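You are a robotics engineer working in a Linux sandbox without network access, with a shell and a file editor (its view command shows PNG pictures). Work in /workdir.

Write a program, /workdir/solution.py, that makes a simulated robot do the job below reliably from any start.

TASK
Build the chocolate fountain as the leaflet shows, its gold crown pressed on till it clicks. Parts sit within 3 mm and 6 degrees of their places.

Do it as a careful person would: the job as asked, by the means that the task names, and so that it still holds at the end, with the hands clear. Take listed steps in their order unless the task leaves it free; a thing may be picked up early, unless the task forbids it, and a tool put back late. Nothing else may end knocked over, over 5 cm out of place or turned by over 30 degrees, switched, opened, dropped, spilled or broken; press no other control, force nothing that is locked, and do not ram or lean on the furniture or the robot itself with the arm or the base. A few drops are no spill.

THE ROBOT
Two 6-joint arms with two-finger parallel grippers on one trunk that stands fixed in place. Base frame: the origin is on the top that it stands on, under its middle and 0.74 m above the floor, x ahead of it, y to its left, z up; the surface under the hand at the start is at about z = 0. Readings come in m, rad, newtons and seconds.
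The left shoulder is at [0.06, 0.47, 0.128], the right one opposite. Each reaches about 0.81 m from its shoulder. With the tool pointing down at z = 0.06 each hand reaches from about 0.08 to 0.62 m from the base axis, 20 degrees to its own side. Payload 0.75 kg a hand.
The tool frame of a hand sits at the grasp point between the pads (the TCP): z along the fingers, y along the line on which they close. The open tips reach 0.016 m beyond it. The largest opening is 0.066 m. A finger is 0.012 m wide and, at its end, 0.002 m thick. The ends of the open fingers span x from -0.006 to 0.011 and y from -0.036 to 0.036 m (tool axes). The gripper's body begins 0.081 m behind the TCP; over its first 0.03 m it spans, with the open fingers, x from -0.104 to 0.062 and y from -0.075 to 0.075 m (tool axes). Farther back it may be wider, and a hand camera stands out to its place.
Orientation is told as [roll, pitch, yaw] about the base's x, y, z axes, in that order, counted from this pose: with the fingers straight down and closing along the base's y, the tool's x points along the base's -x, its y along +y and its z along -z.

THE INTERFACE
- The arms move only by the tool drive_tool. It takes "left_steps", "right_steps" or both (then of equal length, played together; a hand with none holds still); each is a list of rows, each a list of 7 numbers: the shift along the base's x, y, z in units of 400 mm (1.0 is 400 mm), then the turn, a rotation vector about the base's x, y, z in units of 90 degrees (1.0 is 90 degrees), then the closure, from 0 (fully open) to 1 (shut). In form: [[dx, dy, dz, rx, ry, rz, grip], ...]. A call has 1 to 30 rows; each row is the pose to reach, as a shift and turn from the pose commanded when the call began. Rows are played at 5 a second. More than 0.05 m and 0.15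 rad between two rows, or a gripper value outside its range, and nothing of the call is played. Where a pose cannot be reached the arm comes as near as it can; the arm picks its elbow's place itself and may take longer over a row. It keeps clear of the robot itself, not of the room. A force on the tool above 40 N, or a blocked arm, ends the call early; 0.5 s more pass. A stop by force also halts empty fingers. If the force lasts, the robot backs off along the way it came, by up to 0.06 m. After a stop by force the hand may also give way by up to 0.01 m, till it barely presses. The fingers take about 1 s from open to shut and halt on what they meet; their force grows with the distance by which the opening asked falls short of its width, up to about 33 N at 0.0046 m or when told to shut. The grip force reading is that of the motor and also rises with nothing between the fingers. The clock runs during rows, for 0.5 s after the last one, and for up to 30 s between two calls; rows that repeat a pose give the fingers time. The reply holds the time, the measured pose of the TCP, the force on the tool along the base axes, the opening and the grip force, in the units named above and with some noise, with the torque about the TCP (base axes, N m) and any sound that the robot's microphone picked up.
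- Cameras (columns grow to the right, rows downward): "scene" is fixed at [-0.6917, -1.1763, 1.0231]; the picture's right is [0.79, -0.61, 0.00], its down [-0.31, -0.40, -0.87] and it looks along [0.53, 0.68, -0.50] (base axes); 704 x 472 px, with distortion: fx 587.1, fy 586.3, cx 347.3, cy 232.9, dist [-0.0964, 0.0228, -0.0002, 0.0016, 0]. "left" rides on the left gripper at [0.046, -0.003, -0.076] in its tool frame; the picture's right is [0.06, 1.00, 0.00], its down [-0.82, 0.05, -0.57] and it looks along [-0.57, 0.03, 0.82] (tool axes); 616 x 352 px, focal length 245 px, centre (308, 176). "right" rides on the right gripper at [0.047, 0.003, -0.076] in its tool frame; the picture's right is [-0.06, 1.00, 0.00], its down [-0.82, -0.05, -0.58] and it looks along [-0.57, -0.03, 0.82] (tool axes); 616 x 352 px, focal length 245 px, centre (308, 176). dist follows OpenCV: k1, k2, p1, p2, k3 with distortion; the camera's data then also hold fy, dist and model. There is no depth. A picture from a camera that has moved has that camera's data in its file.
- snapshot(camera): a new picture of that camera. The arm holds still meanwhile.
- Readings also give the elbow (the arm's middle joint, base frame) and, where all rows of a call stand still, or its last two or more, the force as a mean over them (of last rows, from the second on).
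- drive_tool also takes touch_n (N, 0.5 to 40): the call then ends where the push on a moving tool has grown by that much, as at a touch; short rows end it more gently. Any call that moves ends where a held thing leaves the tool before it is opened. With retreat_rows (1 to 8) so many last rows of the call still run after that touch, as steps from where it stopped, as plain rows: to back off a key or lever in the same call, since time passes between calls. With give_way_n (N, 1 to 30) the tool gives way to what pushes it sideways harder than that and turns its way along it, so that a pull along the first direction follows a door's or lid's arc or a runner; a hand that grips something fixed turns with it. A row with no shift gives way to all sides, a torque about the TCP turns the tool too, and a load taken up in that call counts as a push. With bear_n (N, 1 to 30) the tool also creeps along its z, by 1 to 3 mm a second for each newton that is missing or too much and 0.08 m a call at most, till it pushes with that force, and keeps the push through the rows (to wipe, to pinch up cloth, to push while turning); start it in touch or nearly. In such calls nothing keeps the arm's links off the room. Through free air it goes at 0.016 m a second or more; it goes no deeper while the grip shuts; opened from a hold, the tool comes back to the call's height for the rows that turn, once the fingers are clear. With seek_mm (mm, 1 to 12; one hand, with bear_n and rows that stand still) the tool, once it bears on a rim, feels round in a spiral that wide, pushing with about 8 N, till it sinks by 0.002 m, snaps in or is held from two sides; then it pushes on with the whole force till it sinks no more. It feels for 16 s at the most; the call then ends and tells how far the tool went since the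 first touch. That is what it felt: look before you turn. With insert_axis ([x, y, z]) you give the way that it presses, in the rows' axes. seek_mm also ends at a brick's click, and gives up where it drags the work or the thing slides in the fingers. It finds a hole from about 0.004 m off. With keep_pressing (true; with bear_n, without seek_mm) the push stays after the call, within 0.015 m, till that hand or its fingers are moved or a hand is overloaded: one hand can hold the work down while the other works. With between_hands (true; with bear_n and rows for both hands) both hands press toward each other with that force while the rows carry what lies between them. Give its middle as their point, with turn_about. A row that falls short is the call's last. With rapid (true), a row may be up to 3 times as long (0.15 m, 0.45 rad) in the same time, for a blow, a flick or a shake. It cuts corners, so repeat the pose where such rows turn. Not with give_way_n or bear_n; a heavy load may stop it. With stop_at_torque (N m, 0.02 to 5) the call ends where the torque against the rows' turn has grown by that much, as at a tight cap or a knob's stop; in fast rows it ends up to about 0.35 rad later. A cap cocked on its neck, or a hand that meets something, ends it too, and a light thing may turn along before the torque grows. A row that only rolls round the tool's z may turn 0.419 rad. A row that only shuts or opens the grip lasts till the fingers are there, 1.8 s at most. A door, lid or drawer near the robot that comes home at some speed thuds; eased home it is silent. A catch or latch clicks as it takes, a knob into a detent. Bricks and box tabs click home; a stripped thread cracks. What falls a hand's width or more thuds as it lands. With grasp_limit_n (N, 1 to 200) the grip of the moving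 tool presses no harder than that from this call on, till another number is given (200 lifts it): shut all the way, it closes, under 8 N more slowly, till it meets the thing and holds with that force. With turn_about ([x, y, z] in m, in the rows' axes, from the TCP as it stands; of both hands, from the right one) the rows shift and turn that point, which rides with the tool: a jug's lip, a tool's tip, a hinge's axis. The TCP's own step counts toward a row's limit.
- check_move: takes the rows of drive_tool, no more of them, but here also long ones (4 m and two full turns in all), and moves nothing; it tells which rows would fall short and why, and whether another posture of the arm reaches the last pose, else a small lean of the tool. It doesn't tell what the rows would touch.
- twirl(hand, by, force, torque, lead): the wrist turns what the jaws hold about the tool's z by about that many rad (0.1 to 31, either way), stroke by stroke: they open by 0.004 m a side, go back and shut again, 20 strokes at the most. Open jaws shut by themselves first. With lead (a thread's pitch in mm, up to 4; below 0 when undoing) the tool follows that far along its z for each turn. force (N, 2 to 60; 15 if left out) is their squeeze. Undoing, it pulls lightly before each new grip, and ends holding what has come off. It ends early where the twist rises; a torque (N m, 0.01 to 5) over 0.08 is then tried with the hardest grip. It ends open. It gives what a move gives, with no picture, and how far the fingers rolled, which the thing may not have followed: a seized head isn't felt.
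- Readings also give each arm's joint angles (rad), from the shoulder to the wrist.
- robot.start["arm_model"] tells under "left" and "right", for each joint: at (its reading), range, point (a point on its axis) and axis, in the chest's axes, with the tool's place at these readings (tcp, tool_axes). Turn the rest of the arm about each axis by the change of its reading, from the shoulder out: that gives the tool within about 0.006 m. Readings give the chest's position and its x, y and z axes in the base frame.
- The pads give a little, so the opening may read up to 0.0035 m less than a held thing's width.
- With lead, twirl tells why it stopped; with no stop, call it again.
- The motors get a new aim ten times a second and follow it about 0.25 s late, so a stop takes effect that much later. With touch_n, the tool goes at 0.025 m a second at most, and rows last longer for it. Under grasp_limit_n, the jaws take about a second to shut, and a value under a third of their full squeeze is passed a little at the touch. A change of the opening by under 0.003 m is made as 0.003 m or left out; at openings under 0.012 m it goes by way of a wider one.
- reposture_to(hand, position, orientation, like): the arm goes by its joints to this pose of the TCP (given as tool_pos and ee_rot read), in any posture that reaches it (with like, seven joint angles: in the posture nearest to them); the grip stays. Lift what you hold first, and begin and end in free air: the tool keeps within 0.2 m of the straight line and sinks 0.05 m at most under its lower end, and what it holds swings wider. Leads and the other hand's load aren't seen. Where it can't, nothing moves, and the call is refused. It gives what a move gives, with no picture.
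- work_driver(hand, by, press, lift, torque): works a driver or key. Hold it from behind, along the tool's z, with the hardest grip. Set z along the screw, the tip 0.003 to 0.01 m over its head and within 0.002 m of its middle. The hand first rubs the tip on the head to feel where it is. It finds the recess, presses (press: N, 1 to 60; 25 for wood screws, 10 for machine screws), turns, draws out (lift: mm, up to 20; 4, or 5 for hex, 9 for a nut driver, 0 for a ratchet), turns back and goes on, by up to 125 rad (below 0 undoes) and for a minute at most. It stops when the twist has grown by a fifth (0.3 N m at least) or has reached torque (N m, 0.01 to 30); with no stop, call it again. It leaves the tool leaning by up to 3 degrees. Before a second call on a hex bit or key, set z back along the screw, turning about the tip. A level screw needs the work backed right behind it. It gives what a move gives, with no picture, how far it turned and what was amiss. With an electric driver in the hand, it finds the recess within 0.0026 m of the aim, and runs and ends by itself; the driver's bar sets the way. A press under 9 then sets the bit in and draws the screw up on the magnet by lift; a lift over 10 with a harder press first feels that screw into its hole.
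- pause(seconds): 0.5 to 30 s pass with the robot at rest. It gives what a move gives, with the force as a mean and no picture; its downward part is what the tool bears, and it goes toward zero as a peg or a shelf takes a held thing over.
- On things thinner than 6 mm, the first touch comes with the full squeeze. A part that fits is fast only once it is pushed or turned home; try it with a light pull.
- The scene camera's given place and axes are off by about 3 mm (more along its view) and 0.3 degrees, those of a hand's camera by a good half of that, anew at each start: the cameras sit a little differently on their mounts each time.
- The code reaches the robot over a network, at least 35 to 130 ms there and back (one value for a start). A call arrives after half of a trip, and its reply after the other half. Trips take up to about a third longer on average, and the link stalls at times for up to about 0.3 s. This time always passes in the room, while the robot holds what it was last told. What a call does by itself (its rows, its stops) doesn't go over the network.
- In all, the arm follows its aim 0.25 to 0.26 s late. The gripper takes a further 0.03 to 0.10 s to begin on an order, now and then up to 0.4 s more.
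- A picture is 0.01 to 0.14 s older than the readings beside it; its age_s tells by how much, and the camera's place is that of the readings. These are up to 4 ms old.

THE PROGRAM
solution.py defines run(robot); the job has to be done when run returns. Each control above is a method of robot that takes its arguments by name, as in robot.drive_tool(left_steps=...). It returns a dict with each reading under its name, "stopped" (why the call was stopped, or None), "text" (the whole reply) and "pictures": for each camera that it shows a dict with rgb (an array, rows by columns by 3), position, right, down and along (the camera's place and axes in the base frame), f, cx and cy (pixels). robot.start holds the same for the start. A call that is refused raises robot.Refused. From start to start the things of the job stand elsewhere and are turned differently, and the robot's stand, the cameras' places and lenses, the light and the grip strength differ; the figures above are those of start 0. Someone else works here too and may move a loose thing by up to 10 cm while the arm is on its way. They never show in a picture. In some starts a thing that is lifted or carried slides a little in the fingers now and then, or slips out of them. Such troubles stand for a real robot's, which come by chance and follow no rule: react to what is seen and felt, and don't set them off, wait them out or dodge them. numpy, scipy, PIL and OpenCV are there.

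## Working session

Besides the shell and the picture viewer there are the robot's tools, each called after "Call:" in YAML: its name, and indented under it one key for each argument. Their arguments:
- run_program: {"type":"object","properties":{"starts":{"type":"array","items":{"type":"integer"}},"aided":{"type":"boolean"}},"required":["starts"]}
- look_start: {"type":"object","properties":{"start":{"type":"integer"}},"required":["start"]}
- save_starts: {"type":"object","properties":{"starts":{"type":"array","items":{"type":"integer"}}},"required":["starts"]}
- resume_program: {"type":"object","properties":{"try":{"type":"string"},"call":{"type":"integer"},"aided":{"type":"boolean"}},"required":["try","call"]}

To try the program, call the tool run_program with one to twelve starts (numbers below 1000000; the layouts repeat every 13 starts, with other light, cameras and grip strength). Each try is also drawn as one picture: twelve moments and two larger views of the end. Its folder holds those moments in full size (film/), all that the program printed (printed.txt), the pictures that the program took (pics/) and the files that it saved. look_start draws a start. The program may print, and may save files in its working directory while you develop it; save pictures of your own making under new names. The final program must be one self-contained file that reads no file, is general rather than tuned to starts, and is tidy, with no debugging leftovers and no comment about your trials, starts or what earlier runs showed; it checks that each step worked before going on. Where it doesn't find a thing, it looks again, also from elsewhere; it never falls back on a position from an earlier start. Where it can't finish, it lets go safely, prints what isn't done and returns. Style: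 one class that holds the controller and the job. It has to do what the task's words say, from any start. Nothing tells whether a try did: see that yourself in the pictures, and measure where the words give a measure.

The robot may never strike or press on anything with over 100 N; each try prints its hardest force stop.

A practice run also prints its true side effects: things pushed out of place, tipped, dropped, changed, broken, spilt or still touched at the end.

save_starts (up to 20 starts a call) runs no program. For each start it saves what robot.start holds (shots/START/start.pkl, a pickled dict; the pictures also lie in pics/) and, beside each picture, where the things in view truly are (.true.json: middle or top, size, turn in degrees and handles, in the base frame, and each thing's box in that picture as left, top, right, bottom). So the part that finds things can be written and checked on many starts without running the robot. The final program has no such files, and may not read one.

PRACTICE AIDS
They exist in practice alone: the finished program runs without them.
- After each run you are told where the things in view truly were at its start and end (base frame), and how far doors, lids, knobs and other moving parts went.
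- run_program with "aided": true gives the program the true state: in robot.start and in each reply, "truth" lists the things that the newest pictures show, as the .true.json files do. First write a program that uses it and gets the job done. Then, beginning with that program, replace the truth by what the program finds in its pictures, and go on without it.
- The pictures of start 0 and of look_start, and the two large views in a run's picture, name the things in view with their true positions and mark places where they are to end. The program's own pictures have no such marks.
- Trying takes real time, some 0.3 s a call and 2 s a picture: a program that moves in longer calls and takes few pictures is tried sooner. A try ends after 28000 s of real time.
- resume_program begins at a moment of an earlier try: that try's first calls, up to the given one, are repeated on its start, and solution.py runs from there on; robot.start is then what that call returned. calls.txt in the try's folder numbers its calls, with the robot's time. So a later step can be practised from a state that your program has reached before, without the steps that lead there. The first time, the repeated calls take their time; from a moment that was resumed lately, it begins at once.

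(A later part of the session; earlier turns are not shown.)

View /workdir/tmp/ov0.png

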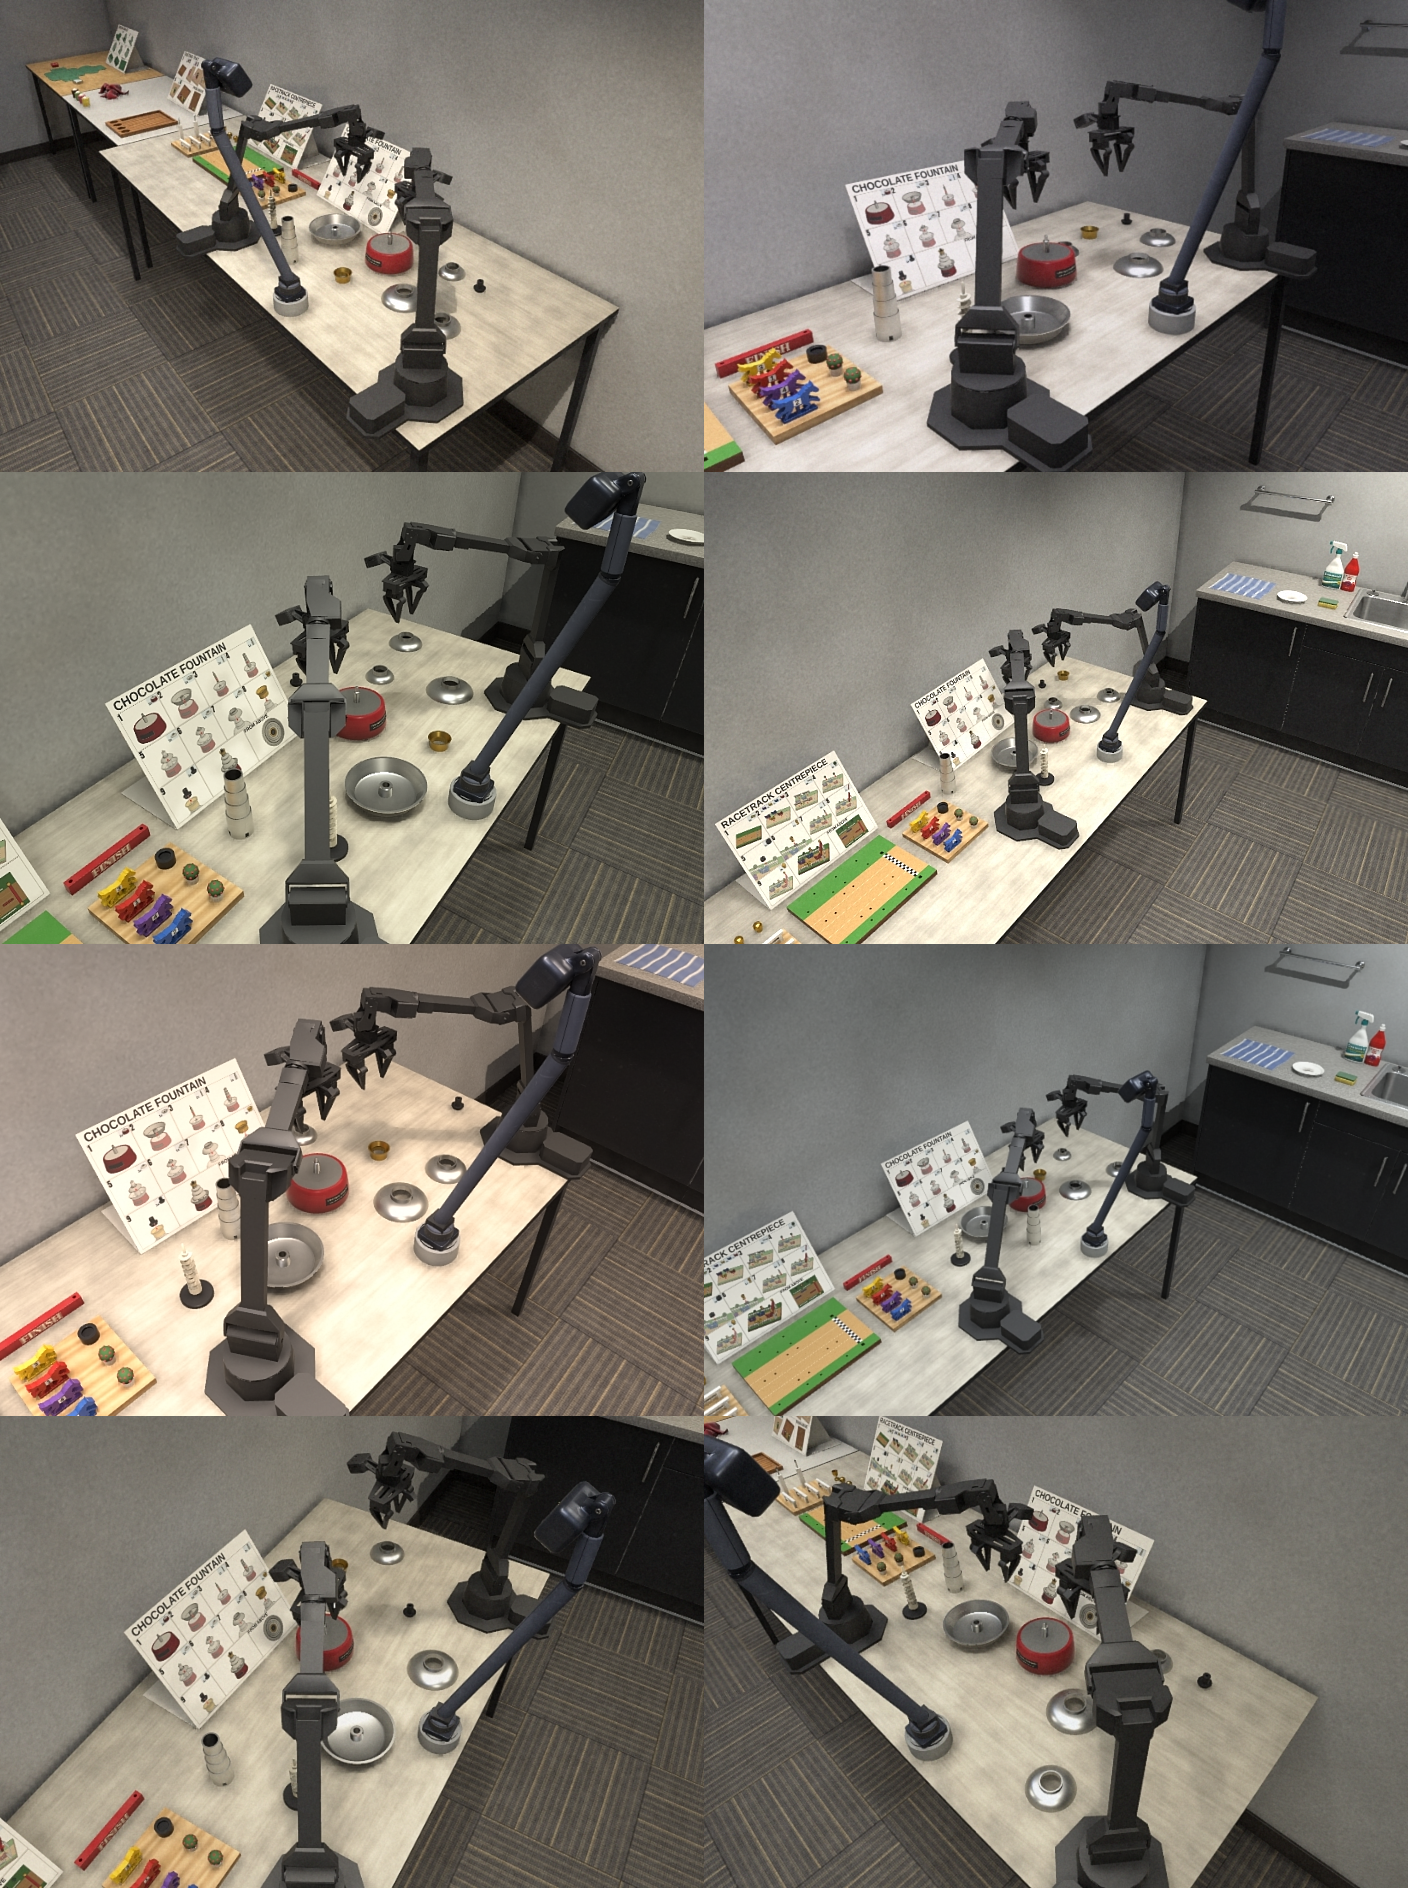

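View /workdir/tmp/ov1.png

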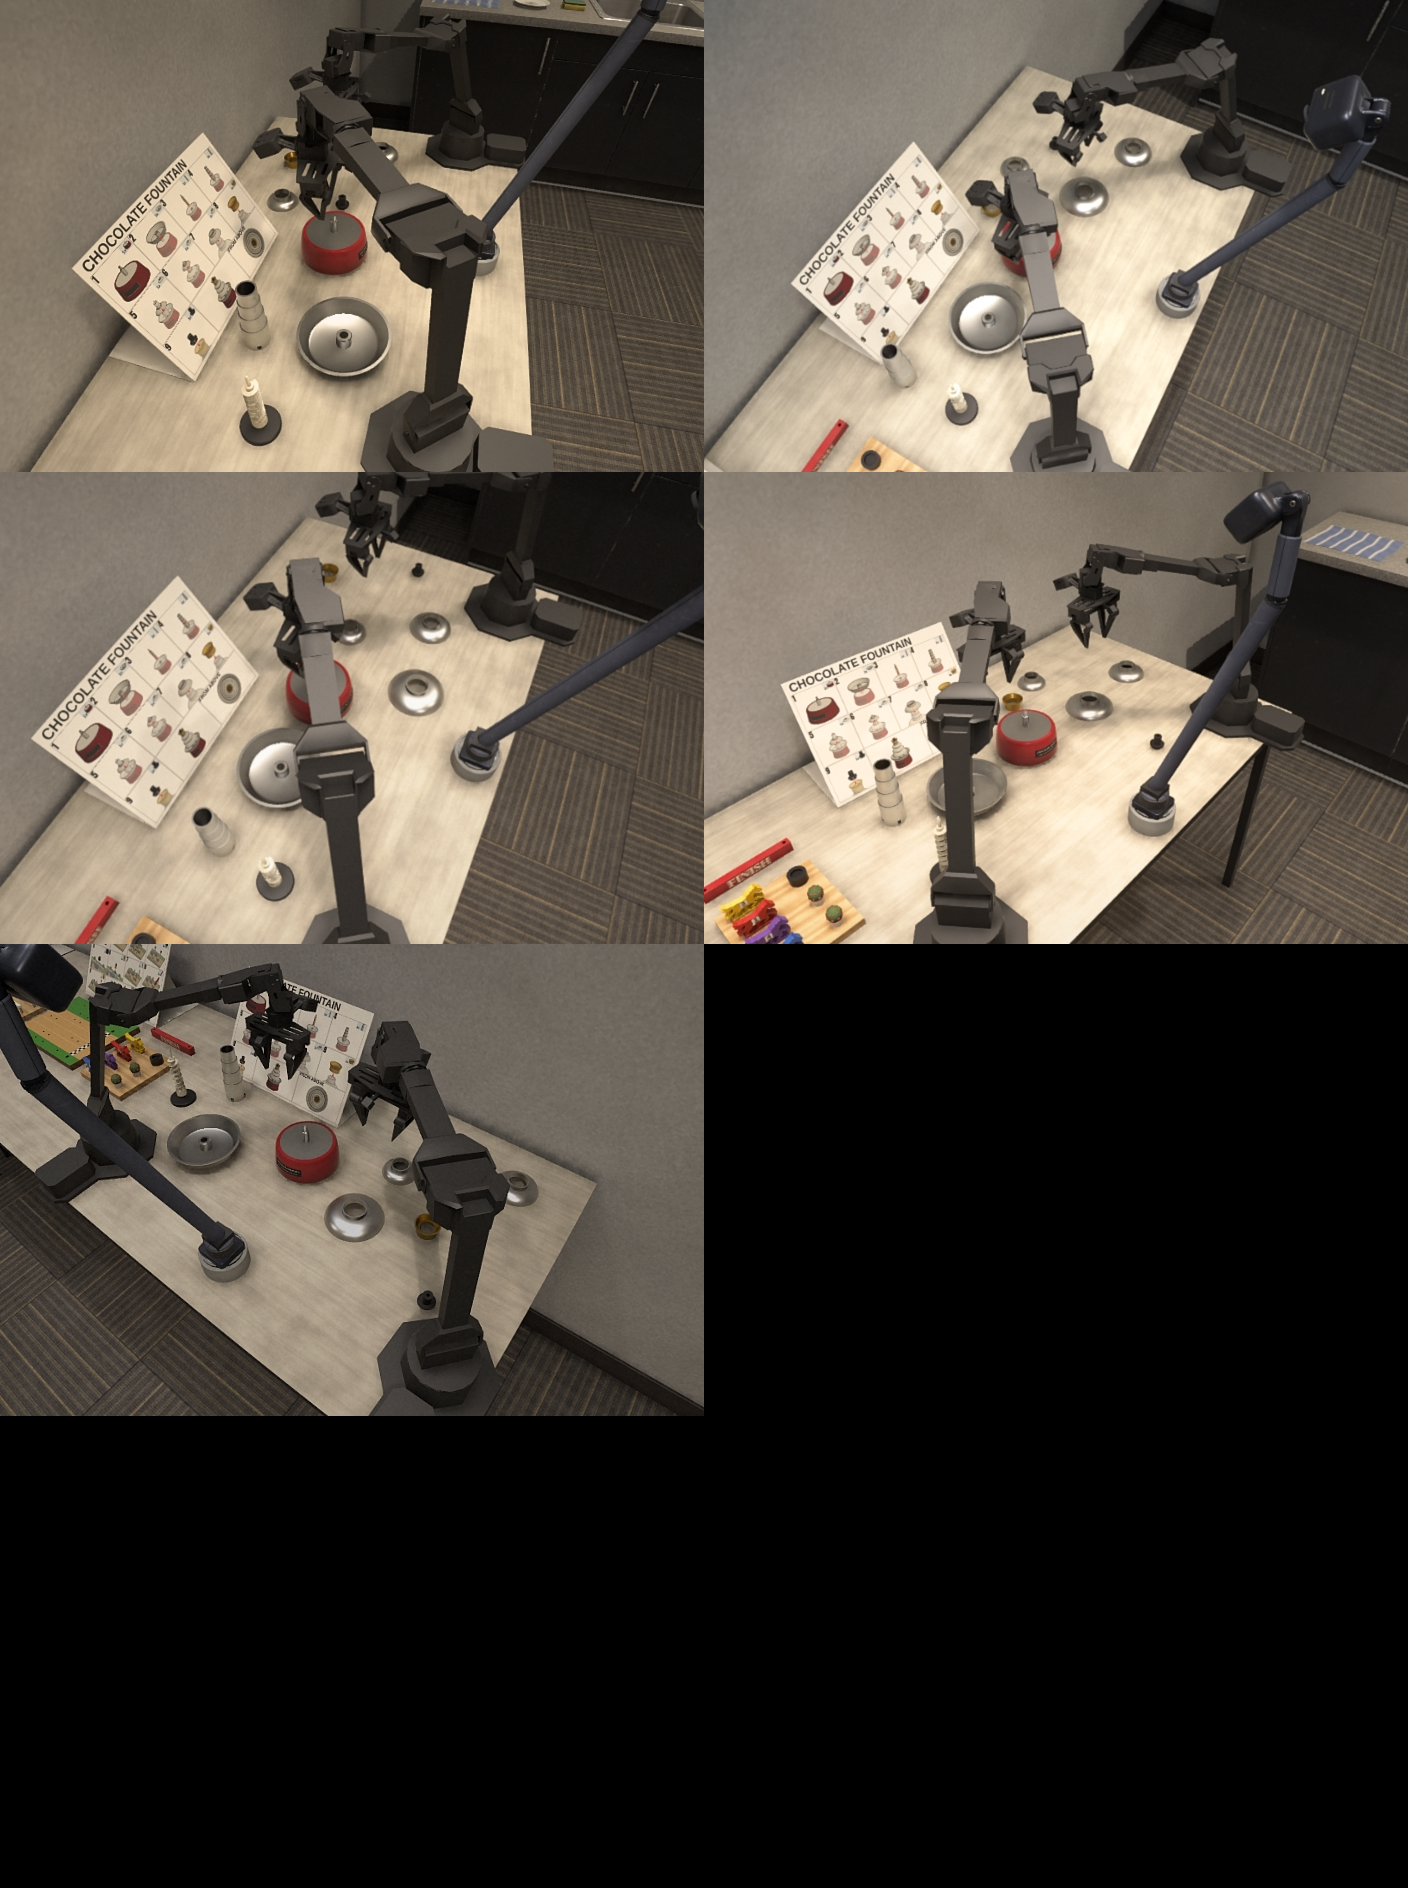

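```bash
cd /workdir; mkdir -p dev; cat > dev/base.py <<'E'
import numpy as np, cv2, pickle, time, os, sys
from scipy.spatial.transform import Rotation as Rot
R0=np.diag([-1.,1,-1])
def rpy2R(r): return Rot.from_euler('xyz',r).as_matrix()@R0
def R2rpy(R): return Rot.from_matrix(R@R0).as_euler('xyz')
def ypr(yaw=0,pitch=0,roll=0): return rpy2R(np.radians([roll,pitch,yaw]))
class Base:
    def __init__(s,robot):
        s.robot=robot; s.last=robot.start; s.log=[]
        s.cmd={h:s.pose(h) for h in ('left','right')}
        s.grip={'left':0.,'right':0.}
    def pose(s,h):
        return np.array(s.last[h+'_tool_pos'],float), rpy2R(s.last[h+'_ee_rot'])
    def rows(s,h,p,R,step=0.04,n=None,grip=None):
        p0,Rc=s.cmd[h]
        d=np.array(p)-p0; w=Rot.from_matrix(R@Rc.T).as_rotvec()
        if n is None: n=int(max(1,np.ceil(np.linalg.norm(d)/step),np.ceil(np.linalg.norm(w)/0.14)))
        g=s.grip[h] if grip is None else grip
        return [[*(d*k/n/0.4),*(w*k/n/(np.pi/2)),g] for k in range(1,n+1)]
    def go(s,h,p=None,R=None,grip=None,step=0.04,hold=0,**kw):
        p=s.cmd[h][0] if p is None else np.array(p,float)
        R=s.cmd[h][1] if R is None else R
        if grip is not None: s.grip[h]=grip
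        rows=s.rows(h,p,R,step)
        rows+= [rows[-1]]*hold
        rows=[[float(x) for x in r] for r in rows]
        s.last=s.robot.drive_tool(**{h+'_steps':rows},**kw)
        s.cmd[h]=(p,R)
        return s.last
    def snap(s,cam,tag=''):
        r=s.robot.snapshot(camera=cam)
        s.log.append(dict(tag=tag,cam=cam,pic=r['pictures'][cam],last={k:v for k,v in s.last.items() if k!='pictures'},reply={k:v for k,v in r.items() if k!='pictures'},cmd=dict(s.cmd)))
        return r
    def save(s):
        pickle.dump(s.log,open('log.pkl','wb'))
E
cat > dev/e1.py <<'E'
def run(robot):
    print(os.getcwd(), os.path.exists('/workdir/dev/base.py'), [a for a in dir(robot) if not a.startswith('_')])
    b=Base(robot)
    r=b.go('left',[0.36,0.30,0.26],ypr(0,-25))
    print(r['text']); print(r.keys(), r['pictures'].keys())
    r=b.snap('left','leaf0'); print(r['text']); print(r.keys())
    for y in (0.45,0.34,0.23):
      for x,z in ((0.47,0.25),(0.43,0.16)):
        r=b.go('left',[x,y,z],ypr(0,-25))
        print(r['left_tool_pos'],r['left_ee_rot'],r['stopped'],r['left_ft_force'])
        b.snap('left','leaf')
    b.save()
E
cat dev/base.py dev/e1.py > solution.py
```

```text
(no output)
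```

Call:
run_program:
  starts: [0]
  aided: true

```text
start 0: the program ran to its end; ended at 10 s after 14 calls; force stops 0; side effects: none; picture: runs/003_start0/film.png
truly, at the start (base frame, m): fountain basin middle [0.345, 0.249, 0.018], turned -85.0 degrees; auger middle [0.189, 0.402, 0.093], turned -88.0 degrees; fountain column middle [0.132, 0.208, 0.078], turned 180.0 degrees; large fountain tier middle [0.279, -0.175, 0.017], turned -81.0 degrees; medium fountain tier middle [0.271, -0.334, 0.016], turned 89.0 degrees; small fountain tier middle [0.485, -0.17, 0.014], turned -71.0 degrees; auger guide middle [0.483, -0.284, 0.017], turned -136.0 degrees; fountain crown middle [0.2, 0.016, 0.013], turned 160.0 degrees; fountain base middle [0.375, 0.0, 0.058], turned -90.0 degrees; fountain leaflet middle [0.56, 0.327, 0.133], turned -91.0 degrees; auger holder middle [0.189, 0.402, 0.017], turned -88.0 degrees
truly, at the end (base frame, m): fountain basin middle [0.345, 0.249, 0.018], turned -85.0 degrees; auger middle [0.189, 0.402, 0.093], turned -88.0 degrees; fountain column middle [0.132, 0.208, 0.078], turned 180.0 degrees; large fountain tier middle [0.279, -0.175, 0.017], turned -81.0 degrees; medium fountain tier middle [0.271, -0.334, 0.016], turned 89.0 degrees; small fountain tier middle [0.485, -0.17, 0.014], turned -71.0 degrees; auger guide middle [0.483, -0.284, 0.017], turned -136.0 degrees; fountain crown middle [0.2, 0.016, 0.013], turned 160.0 degrees; fountain leaflet middle [0.56, 0.327, 0.133], turned -91.0 degrees; fountain base middle [0.375, 0.0, 0.058], turned -90.0 degrees; auger holder middle [0.189, 0.402, 0.017], turned -88.0 degrees; podium middle [0.405, 0.61, 0.023], turned -90.0 degrees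; rose bush middle [0.33, 0.61, 0.033], turned -90.0 degrees; rose bush middle [0.265, 0.61, 0.033], turned -90.0 degrees
/workdir/runs/003_start0 True ['Refused', 'start']
time_s: 1.6
left_tool_pos: [0.3596, 0.2974, 0.2597]
left_ee_rot: [0.0, -0.421, -0.009]
left_ft_force: [6.9, -5.9, 5.1]
left_moment: [0.04, 0.22, 0.06]
left_finger_gap: 0.0661
left_finger_force: 0.0
left_joint angles: [0.668, -0.267, 0.0, 1.808, -0.264, 1.272, 0.695]
left_elbow: [0.0429, 0.4839, 0.433]
right_tool_pos: [0.3078, -0.1756, 0.2423]
right_ee_rot: [-0.009, 0.007, 0.001]
right_ft_force: [-3.1, -2.9, -3.6]
right_moment: [0.11, -0.12, -0.01]
right_finger_gap: 0.0661
right_finger_force: 0.1
right_joint angles: [0.871, 0.094, 0.0, 1.405, 0.0, 1.653, 0.869]
right_elbow: [0.116, -0.403, 0.4209]
left joints allow a turn about the tool's z of: [3.665, -2.269]
chest position: [-0.0002, -0.0, 0.128]
chest axes: [[1.0, 0.0, 0.0], [0.0, 1.0, 0.0], [0.0, 0.0, 1.0]]
dict_keys(['stopped', 'text', 'time_s', 'left_tool_pos', 'left_ee_rot', 'left_ft_force', 'left_moment', 'left_finger_gap', 'left_finger_force', 'left_joint angles', 'left_elbow', 'right_tool_pos', 'right_ee_rot', 'right_ft_force', 'right_moment', 'right_finger_gap', 'right_finger_force', 'right_joint angles', 'right_elbow', "left joints allow a turn about the tool's z of", 'chest position', 'chest axes', 'truth', 'pictures']) dict_keys([])
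taken
dict_keys(['stopped', 'text', 'taken', 'truth', 'pictures'])
[0.4653, 0.4506, 0.2518] [-0.01, -0.429, -0.007] None [-10.5, 0.2, -3.8]
[0.43, 0.4518, 0.158] [-0.014, -0.415, -0.004] None [11.4, -0.5, 1.8]
[0.4658, 0.344, 0.2512] [-0.014, -0.435, -0.003] None [-9.1, 4.4, -6.8]
[0.4297, 0.3419, 0.1577] [-0.002, -0.415, -0.005] None [10.7, -4.7, 2.2]
[0.4675, 0.2329, 0.2509] [-0.009, -0.435, -0.007] None [-9.0, 7.3, -6.0]
[0.4312, 0.2307, 0.1533] [0.01, -0.415, -0.01] None [10.0, -8.3, 1.3]
```

```bash
cd /workdir; ls runs/003_start0 runs/003_start0/*/; cat runs/003_start0/calls.txt; cat > dev/sheet.py <<'E'
import sys,pickle,numpy as np,cv2
def sheet(ims,out,cols=2,scale=1.0):
    ims=[cv2.resize(i,None,fx=scale,fy=scale,interpolation=cv2.INTER_CUBIC if scale>1 else cv2.INTER_AREA) if scale!=1 else i for i in ims]
    h=max(i.shape[0] for i in ims); w=max(i.shape[1] for i in ims)
    rows=(len(ims)+cols-1)//cols
    g=np.zeros((rows*h,cols*w,3),np.uint8)
    for k,i in enumerate(ims): g[k//cols*h:k//cols*h+i.shape[0],k%cols*w:k%cols*w+i.shape[1]]=i
    cv2.imwrite(out,g[...,::-1])
if __name__=='__main__':
    L=pickle.load(open(sys.argv[1]+'/log.pkl','rb'))
    idx=eval(sys.argv[2]) if len(sys.argv)>2 else range(len(L))
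    cols=int(sys.argv[3]) if len(sys.argv)>3 else 2
    sc=float(sys.argv[4]) if len(sys.argv)>4 else 1
    ims=[]
    for i in idx:
        im=L[i]['pic']['rgb'].copy()
        if L[i]['cam']!='scene': im=im[::-1,::-1].copy()
        cv2.putText(im,f"{i} {L[i]['tag']}",(3,12),0,0.4,(0,255,0),1)
        ims.append(im)
    sheet(ims,'/workdir/tmp/s.png',cols,sc)
E
python3 dev/sheet.py runs/003_start0 "range(1,7)" 2 1.3
```

```text
runs/003_start0:
calls.txt
film
film.png
log.pkl
pics
printed.txt
solution.py

runs/003_start0/film/:
00_0s.png
01_0s.png
02_0s.png
03_6s.png
04_6s.png
05_6s.png
06_6s.png
07_6s.png
08_6s.png
09_10s.png
10_10s.png
11_10s.png

runs/003_start0/pics/:
000_left.json
000_left.png
000_right.json
000_right.png
000_scene.json
000_scene.png
002_left.json
002_left.png
004_left.json
004_left.png
006_left.json
006_left.png
009_left.json
009_left.png
011_left.json
011_left.png
013_left.json
013_left.png
015_left.json
015_left.png
1 1.6 s drive_tool
2 1.6 s snapshot
3 3.1 s drive_tool
4 3.2 s snapshot
5 4.3 s drive_tool
6 4.4 s snapshot
7 5.7 s drive_tool
8 5.8 s snapshot
9 6.9 s drive_tool
10 7.0 s snapshot
11 8.3 s drive_tool
12 8.3 s snapshot
13 9.5 s drive_tool
14 9.6 s snapshot
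```

View /workdir/tmp/s.png

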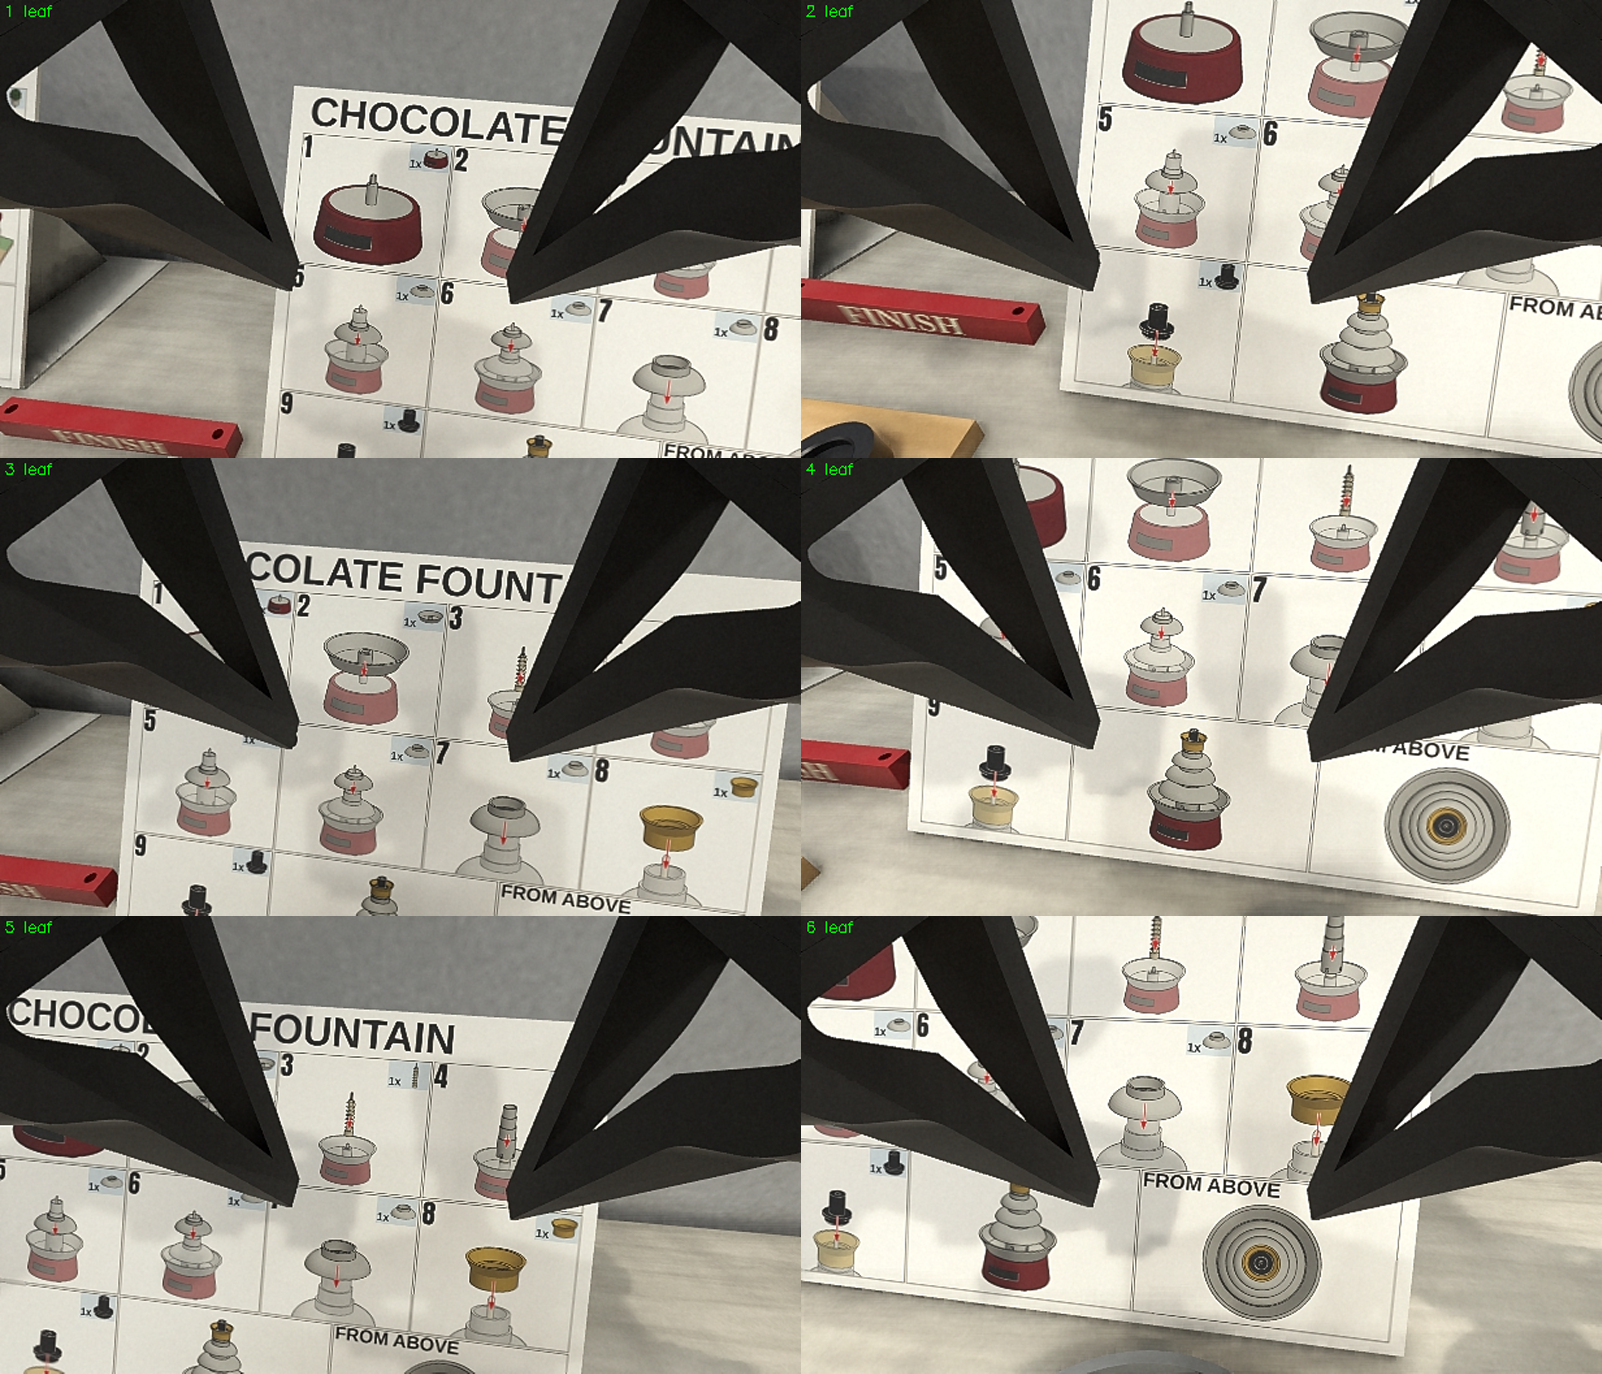

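```bash
cd /workdir; cat > dev/e2.py <<'E'
def run(robot):
    b=Base(robot)
    T={t['name']:np.array(t['centre']) for t in robot.start['truth']['things']} if isinstance(robot.start['truth'],dict) else {t['name']:np.array(t['centre']) for t in robot.start['truth']}
    print(type(robot.start['truth']), T)
    def look(h,name,tgt,dist,pitch,yaw=0,off=0.35):
        # target at ray 'off' above the optical axis
        R=ypr(yaw,pitch)
        al=np.array([-0.57,0,0.82]);dn=np.array([-0.82,0,-0.57])
        ray=al-off*dn; ray/=np.linalg.norm(ray)
        p=np.array(tgt)-R@(np.array([0.046,0,-0.076])+ray*dist)
        up=b.cmd[h][0].copy(); up[2]=0.25
        if np.linalg.norm((p-up)[:2])>0.13:
            b.go(h,up); b.go(h,[p[0],p[1],0.25],R)
        r=b.go(h,p,R,hold=2)
        print(name,np.round(p,3),r[h+'_tool_pos'],r[h+'_ee_rot'],r['stopped'])
        b.snap(h,name)
    for n,zt in (('large fountain tier',.034),('medium fountain tier',.031),('small fountain tier',.028),('auger guide',.034),('fountain crown',.026)):
        t=T[n].copy(); t[2]=zt
        look('right',n,t,0.13,15)
        look('right',n,t,0.13,-10)
        look('right',n,t,0.15,-42,yaw=0 if n!='fountain crown' else 40)
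    t=T['fountain base'].copy(); t[2]=0.105
    look('right','base',t,0.14,15); look('right','base',t,0.13,-15);look('right','base',t,0.14,-55,yaw=30)
    b.go('right',[0.3,-0.3,0.25],ypr())
    for n,zt in (('fountain basin',.035),('auger',.16),('fountain column',.155)):
        t=T[n].copy(); t[2]=zt
        yaw={'fountain basin':0,'auger':0,'fountain column':-70}[n]
        look('left',n,t,0.14,15,yaw)
        look('left',n,t,0.14,-10,yaw)
    b.save()
E
cat dev/base.py dev/e2.py > solution.py
```

```text
(no output)
```

Call:
run_program:
  starts: [0]
  aided: true

```text
start 0: the program ran to its end; ended at 72 s after 63 calls; force stops 0; side effects: none; picture: runs/004_start0/film.png
truly, at the start (base frame, m): fountain basin middle [0.345, 0.249, 0.018], turned -85.0 degrees; auger middle [0.189, 0.402, 0.093], turned -88.0 degrees; fountain column middle [0.132, 0.208, 0.078], turned 180.0 degrees; large fountain tier middle [0.279, -0.175, 0.017], turned -81.0 degrees; medium fountain tier middle [0.271, -0.334, 0.016], turned 89.0 degrees; small fountain tier middle [0.485, -0.17, 0.014], turned -71.0 degrees; auger guide middle [0.483, -0.284, 0.017], turned -136.0 degrees; fountain crown middle [0.2, 0.016, 0.013], turned 160.0 degrees; fountain base middle [0.375, 0.0, 0.058], turned -90.0 degrees; fountain leaflet middle [0.56, 0.327, 0.133], turned -91.0 degrees; auger holder middle [0.189, 0.402, 0.017], turned -88.0 degrees
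truly, at the end (base frame, m): fountain basin middle [0.345, 0.249, 0.018], turned -85.0 degrees; auger middle [0.189, 0.402, 0.093], turned -88.0 degrees; fountain column middle [0.132, 0.208, 0.078], turned 180.0 degrees; large fountain tier middle [0.279, -0.175, 0.017], turned -81.0 degrees; medium fountain tier middle [0.271, -0.334, 0.016], turned 89.0 degrees; small fountain tier middle [0.485, -0.17, 0.014], turned -71.0 degrees; auger guide middle [0.483, -0.284, 0.017], turned -136.0 degrees; fountain crown middle [0.2, 0.016, 0.013], turned 160.0 degrees; auger holder middle [0.189, 0.402, 0.017], turned -88.0 degrees; fountain base middle [0.375, 0.0, 0.058], turned -90.0 degrees
 fountain tier': array([ 0.271, -0.334,  0.016]), 'small fountain tier': array([ 0.485, -0.17 ,  0.014]), 'auger guide': array([ 0.483, -0.284,  0.017]), 'fountain crown': array([0.2  , 0.016, 0.013]), 'fountain base': array([0.375, 0.   , 0.058]), 'fountain leaflet': array([0.56 , 0.327, 0.133]), 'auger holder': array([0.189, 0.402, 0.017])}
large fountain tier [ 0.303 -0.175  0.079] [0.3007, -0.1754, 0.0852] [0.014, 0.251, 0.0] None
large fountain tier [ 0.282 -0.175  0.084] [0.2802, -0.1771, 0.0799] [-0.011, -0.159, 0.005] None
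large fountain tier [ 0.238 -0.175  0.089] [0.236, -0.1753, 0.0893] [0.0, -0.735, 0.007] None
medium fountain tier [ 0.295 -0.334  0.076] [0.2944, -0.3358, 0.0832] [0.012, 0.251, 0.004] None
medium fountain tier [ 0.274 -0.334  0.081] [0.2723, -0.3356, 0.0832] [0.005, -0.169, 0.005] None
medium fountain tier [ 0.23  -0.334  0.086] [0.2282, -0.3343, 0.0898] [-0.002, -0.733, 0.009] None
small fountain tier [ 0.509 -0.17   0.073] [0.4668, -0.1936, 0.0699] [0.004, 0.129, -0.002] None
small fountain tier [ 0.488 -0.17   0.078] [0.446, -0.1961, 0.0659] [-0.012, -0.293, 0.003] None
small fountain tier [ 0.444 -0.17   0.083] [0.4035, -0.1951, 0.0747] [-0.021, -0.855, 0.03] None
auger guide [ 0.507 -0.284  0.079] [0.4665, -0.308, 0.0843] [0.012, 0.117, -0.004] None
auger guide [ 0.486 -0.284  0.084] [0.4441, -0.3092, 0.076] [-0.005, -0.286, 0.005] None
auger guide [ 0.442 -0.284  0.089] [0.4009, -0.3089, 0.0841] [-0.012, -0.857, 0.023] None
fountain crown [0.224 0.016 0.071] [0.1841, -0.0089, 0.0745] [0.005, 0.112, -0.005] None
fountain crown [0.203 0.016 0.076] [0.1624, -0.0104, 0.0627] [-0.033, -0.316, 0.016] None
fountain crown [ 0.168 -0.011  0.081] [0.1294, -0.036, 0.0725] [-0.031, -0.862, 0.73] None
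base [0.399 0.    0.16 ] [0.3269, -0.0242, 0.1412] [0.016, 0.014, 0.084] None
base [0.373 0.    0.155] [0.3038, -0.0255, 0.1398] [-0.042, -0.51, 0.121] None
base [ 0.337 -0.022  0.146] [0.268, -0.0467, 0.1361] [-0.234, -1.194, 0.824] None
fountain basin [0.369 0.249 0.09 ] [0.3667, 0.2509, 0.0979] [-0.01, 0.251, 0.0] None
fountain basin [0.343 0.249 0.094] [0.3414, 0.2506, 0.092] [0.002, -0.162, -0.003] None
auger [0.213 0.402 0.215] [0.2128, 0.4029, 0.2212] [-0.009, 0.269, 0.005] None
auger [0.187 0.402 0.219] [0.187, 0.4028, 0.2272] [-0.014, -0.171, 0.0] None
fountain column [0.14  0.186 0.21 ] [0.1392, 0.1877, 0.2171] [-0.019, 0.253, -1.22] None
fountain column [0.131 0.21  0.214] [0.1311, 0.2092, 0.2175] [-0.017, -0.159, -1.22] None
```

```bash
cd /workdir; python3 dev/sheet.py runs/004_start0 "range(0,12)" 3 1.0; cp tmp/s.png tmp/s1.png; python3 dev/sheet.py runs/004_start0 "range(12,24)" 3 1.0
```

```text
(no output)
```

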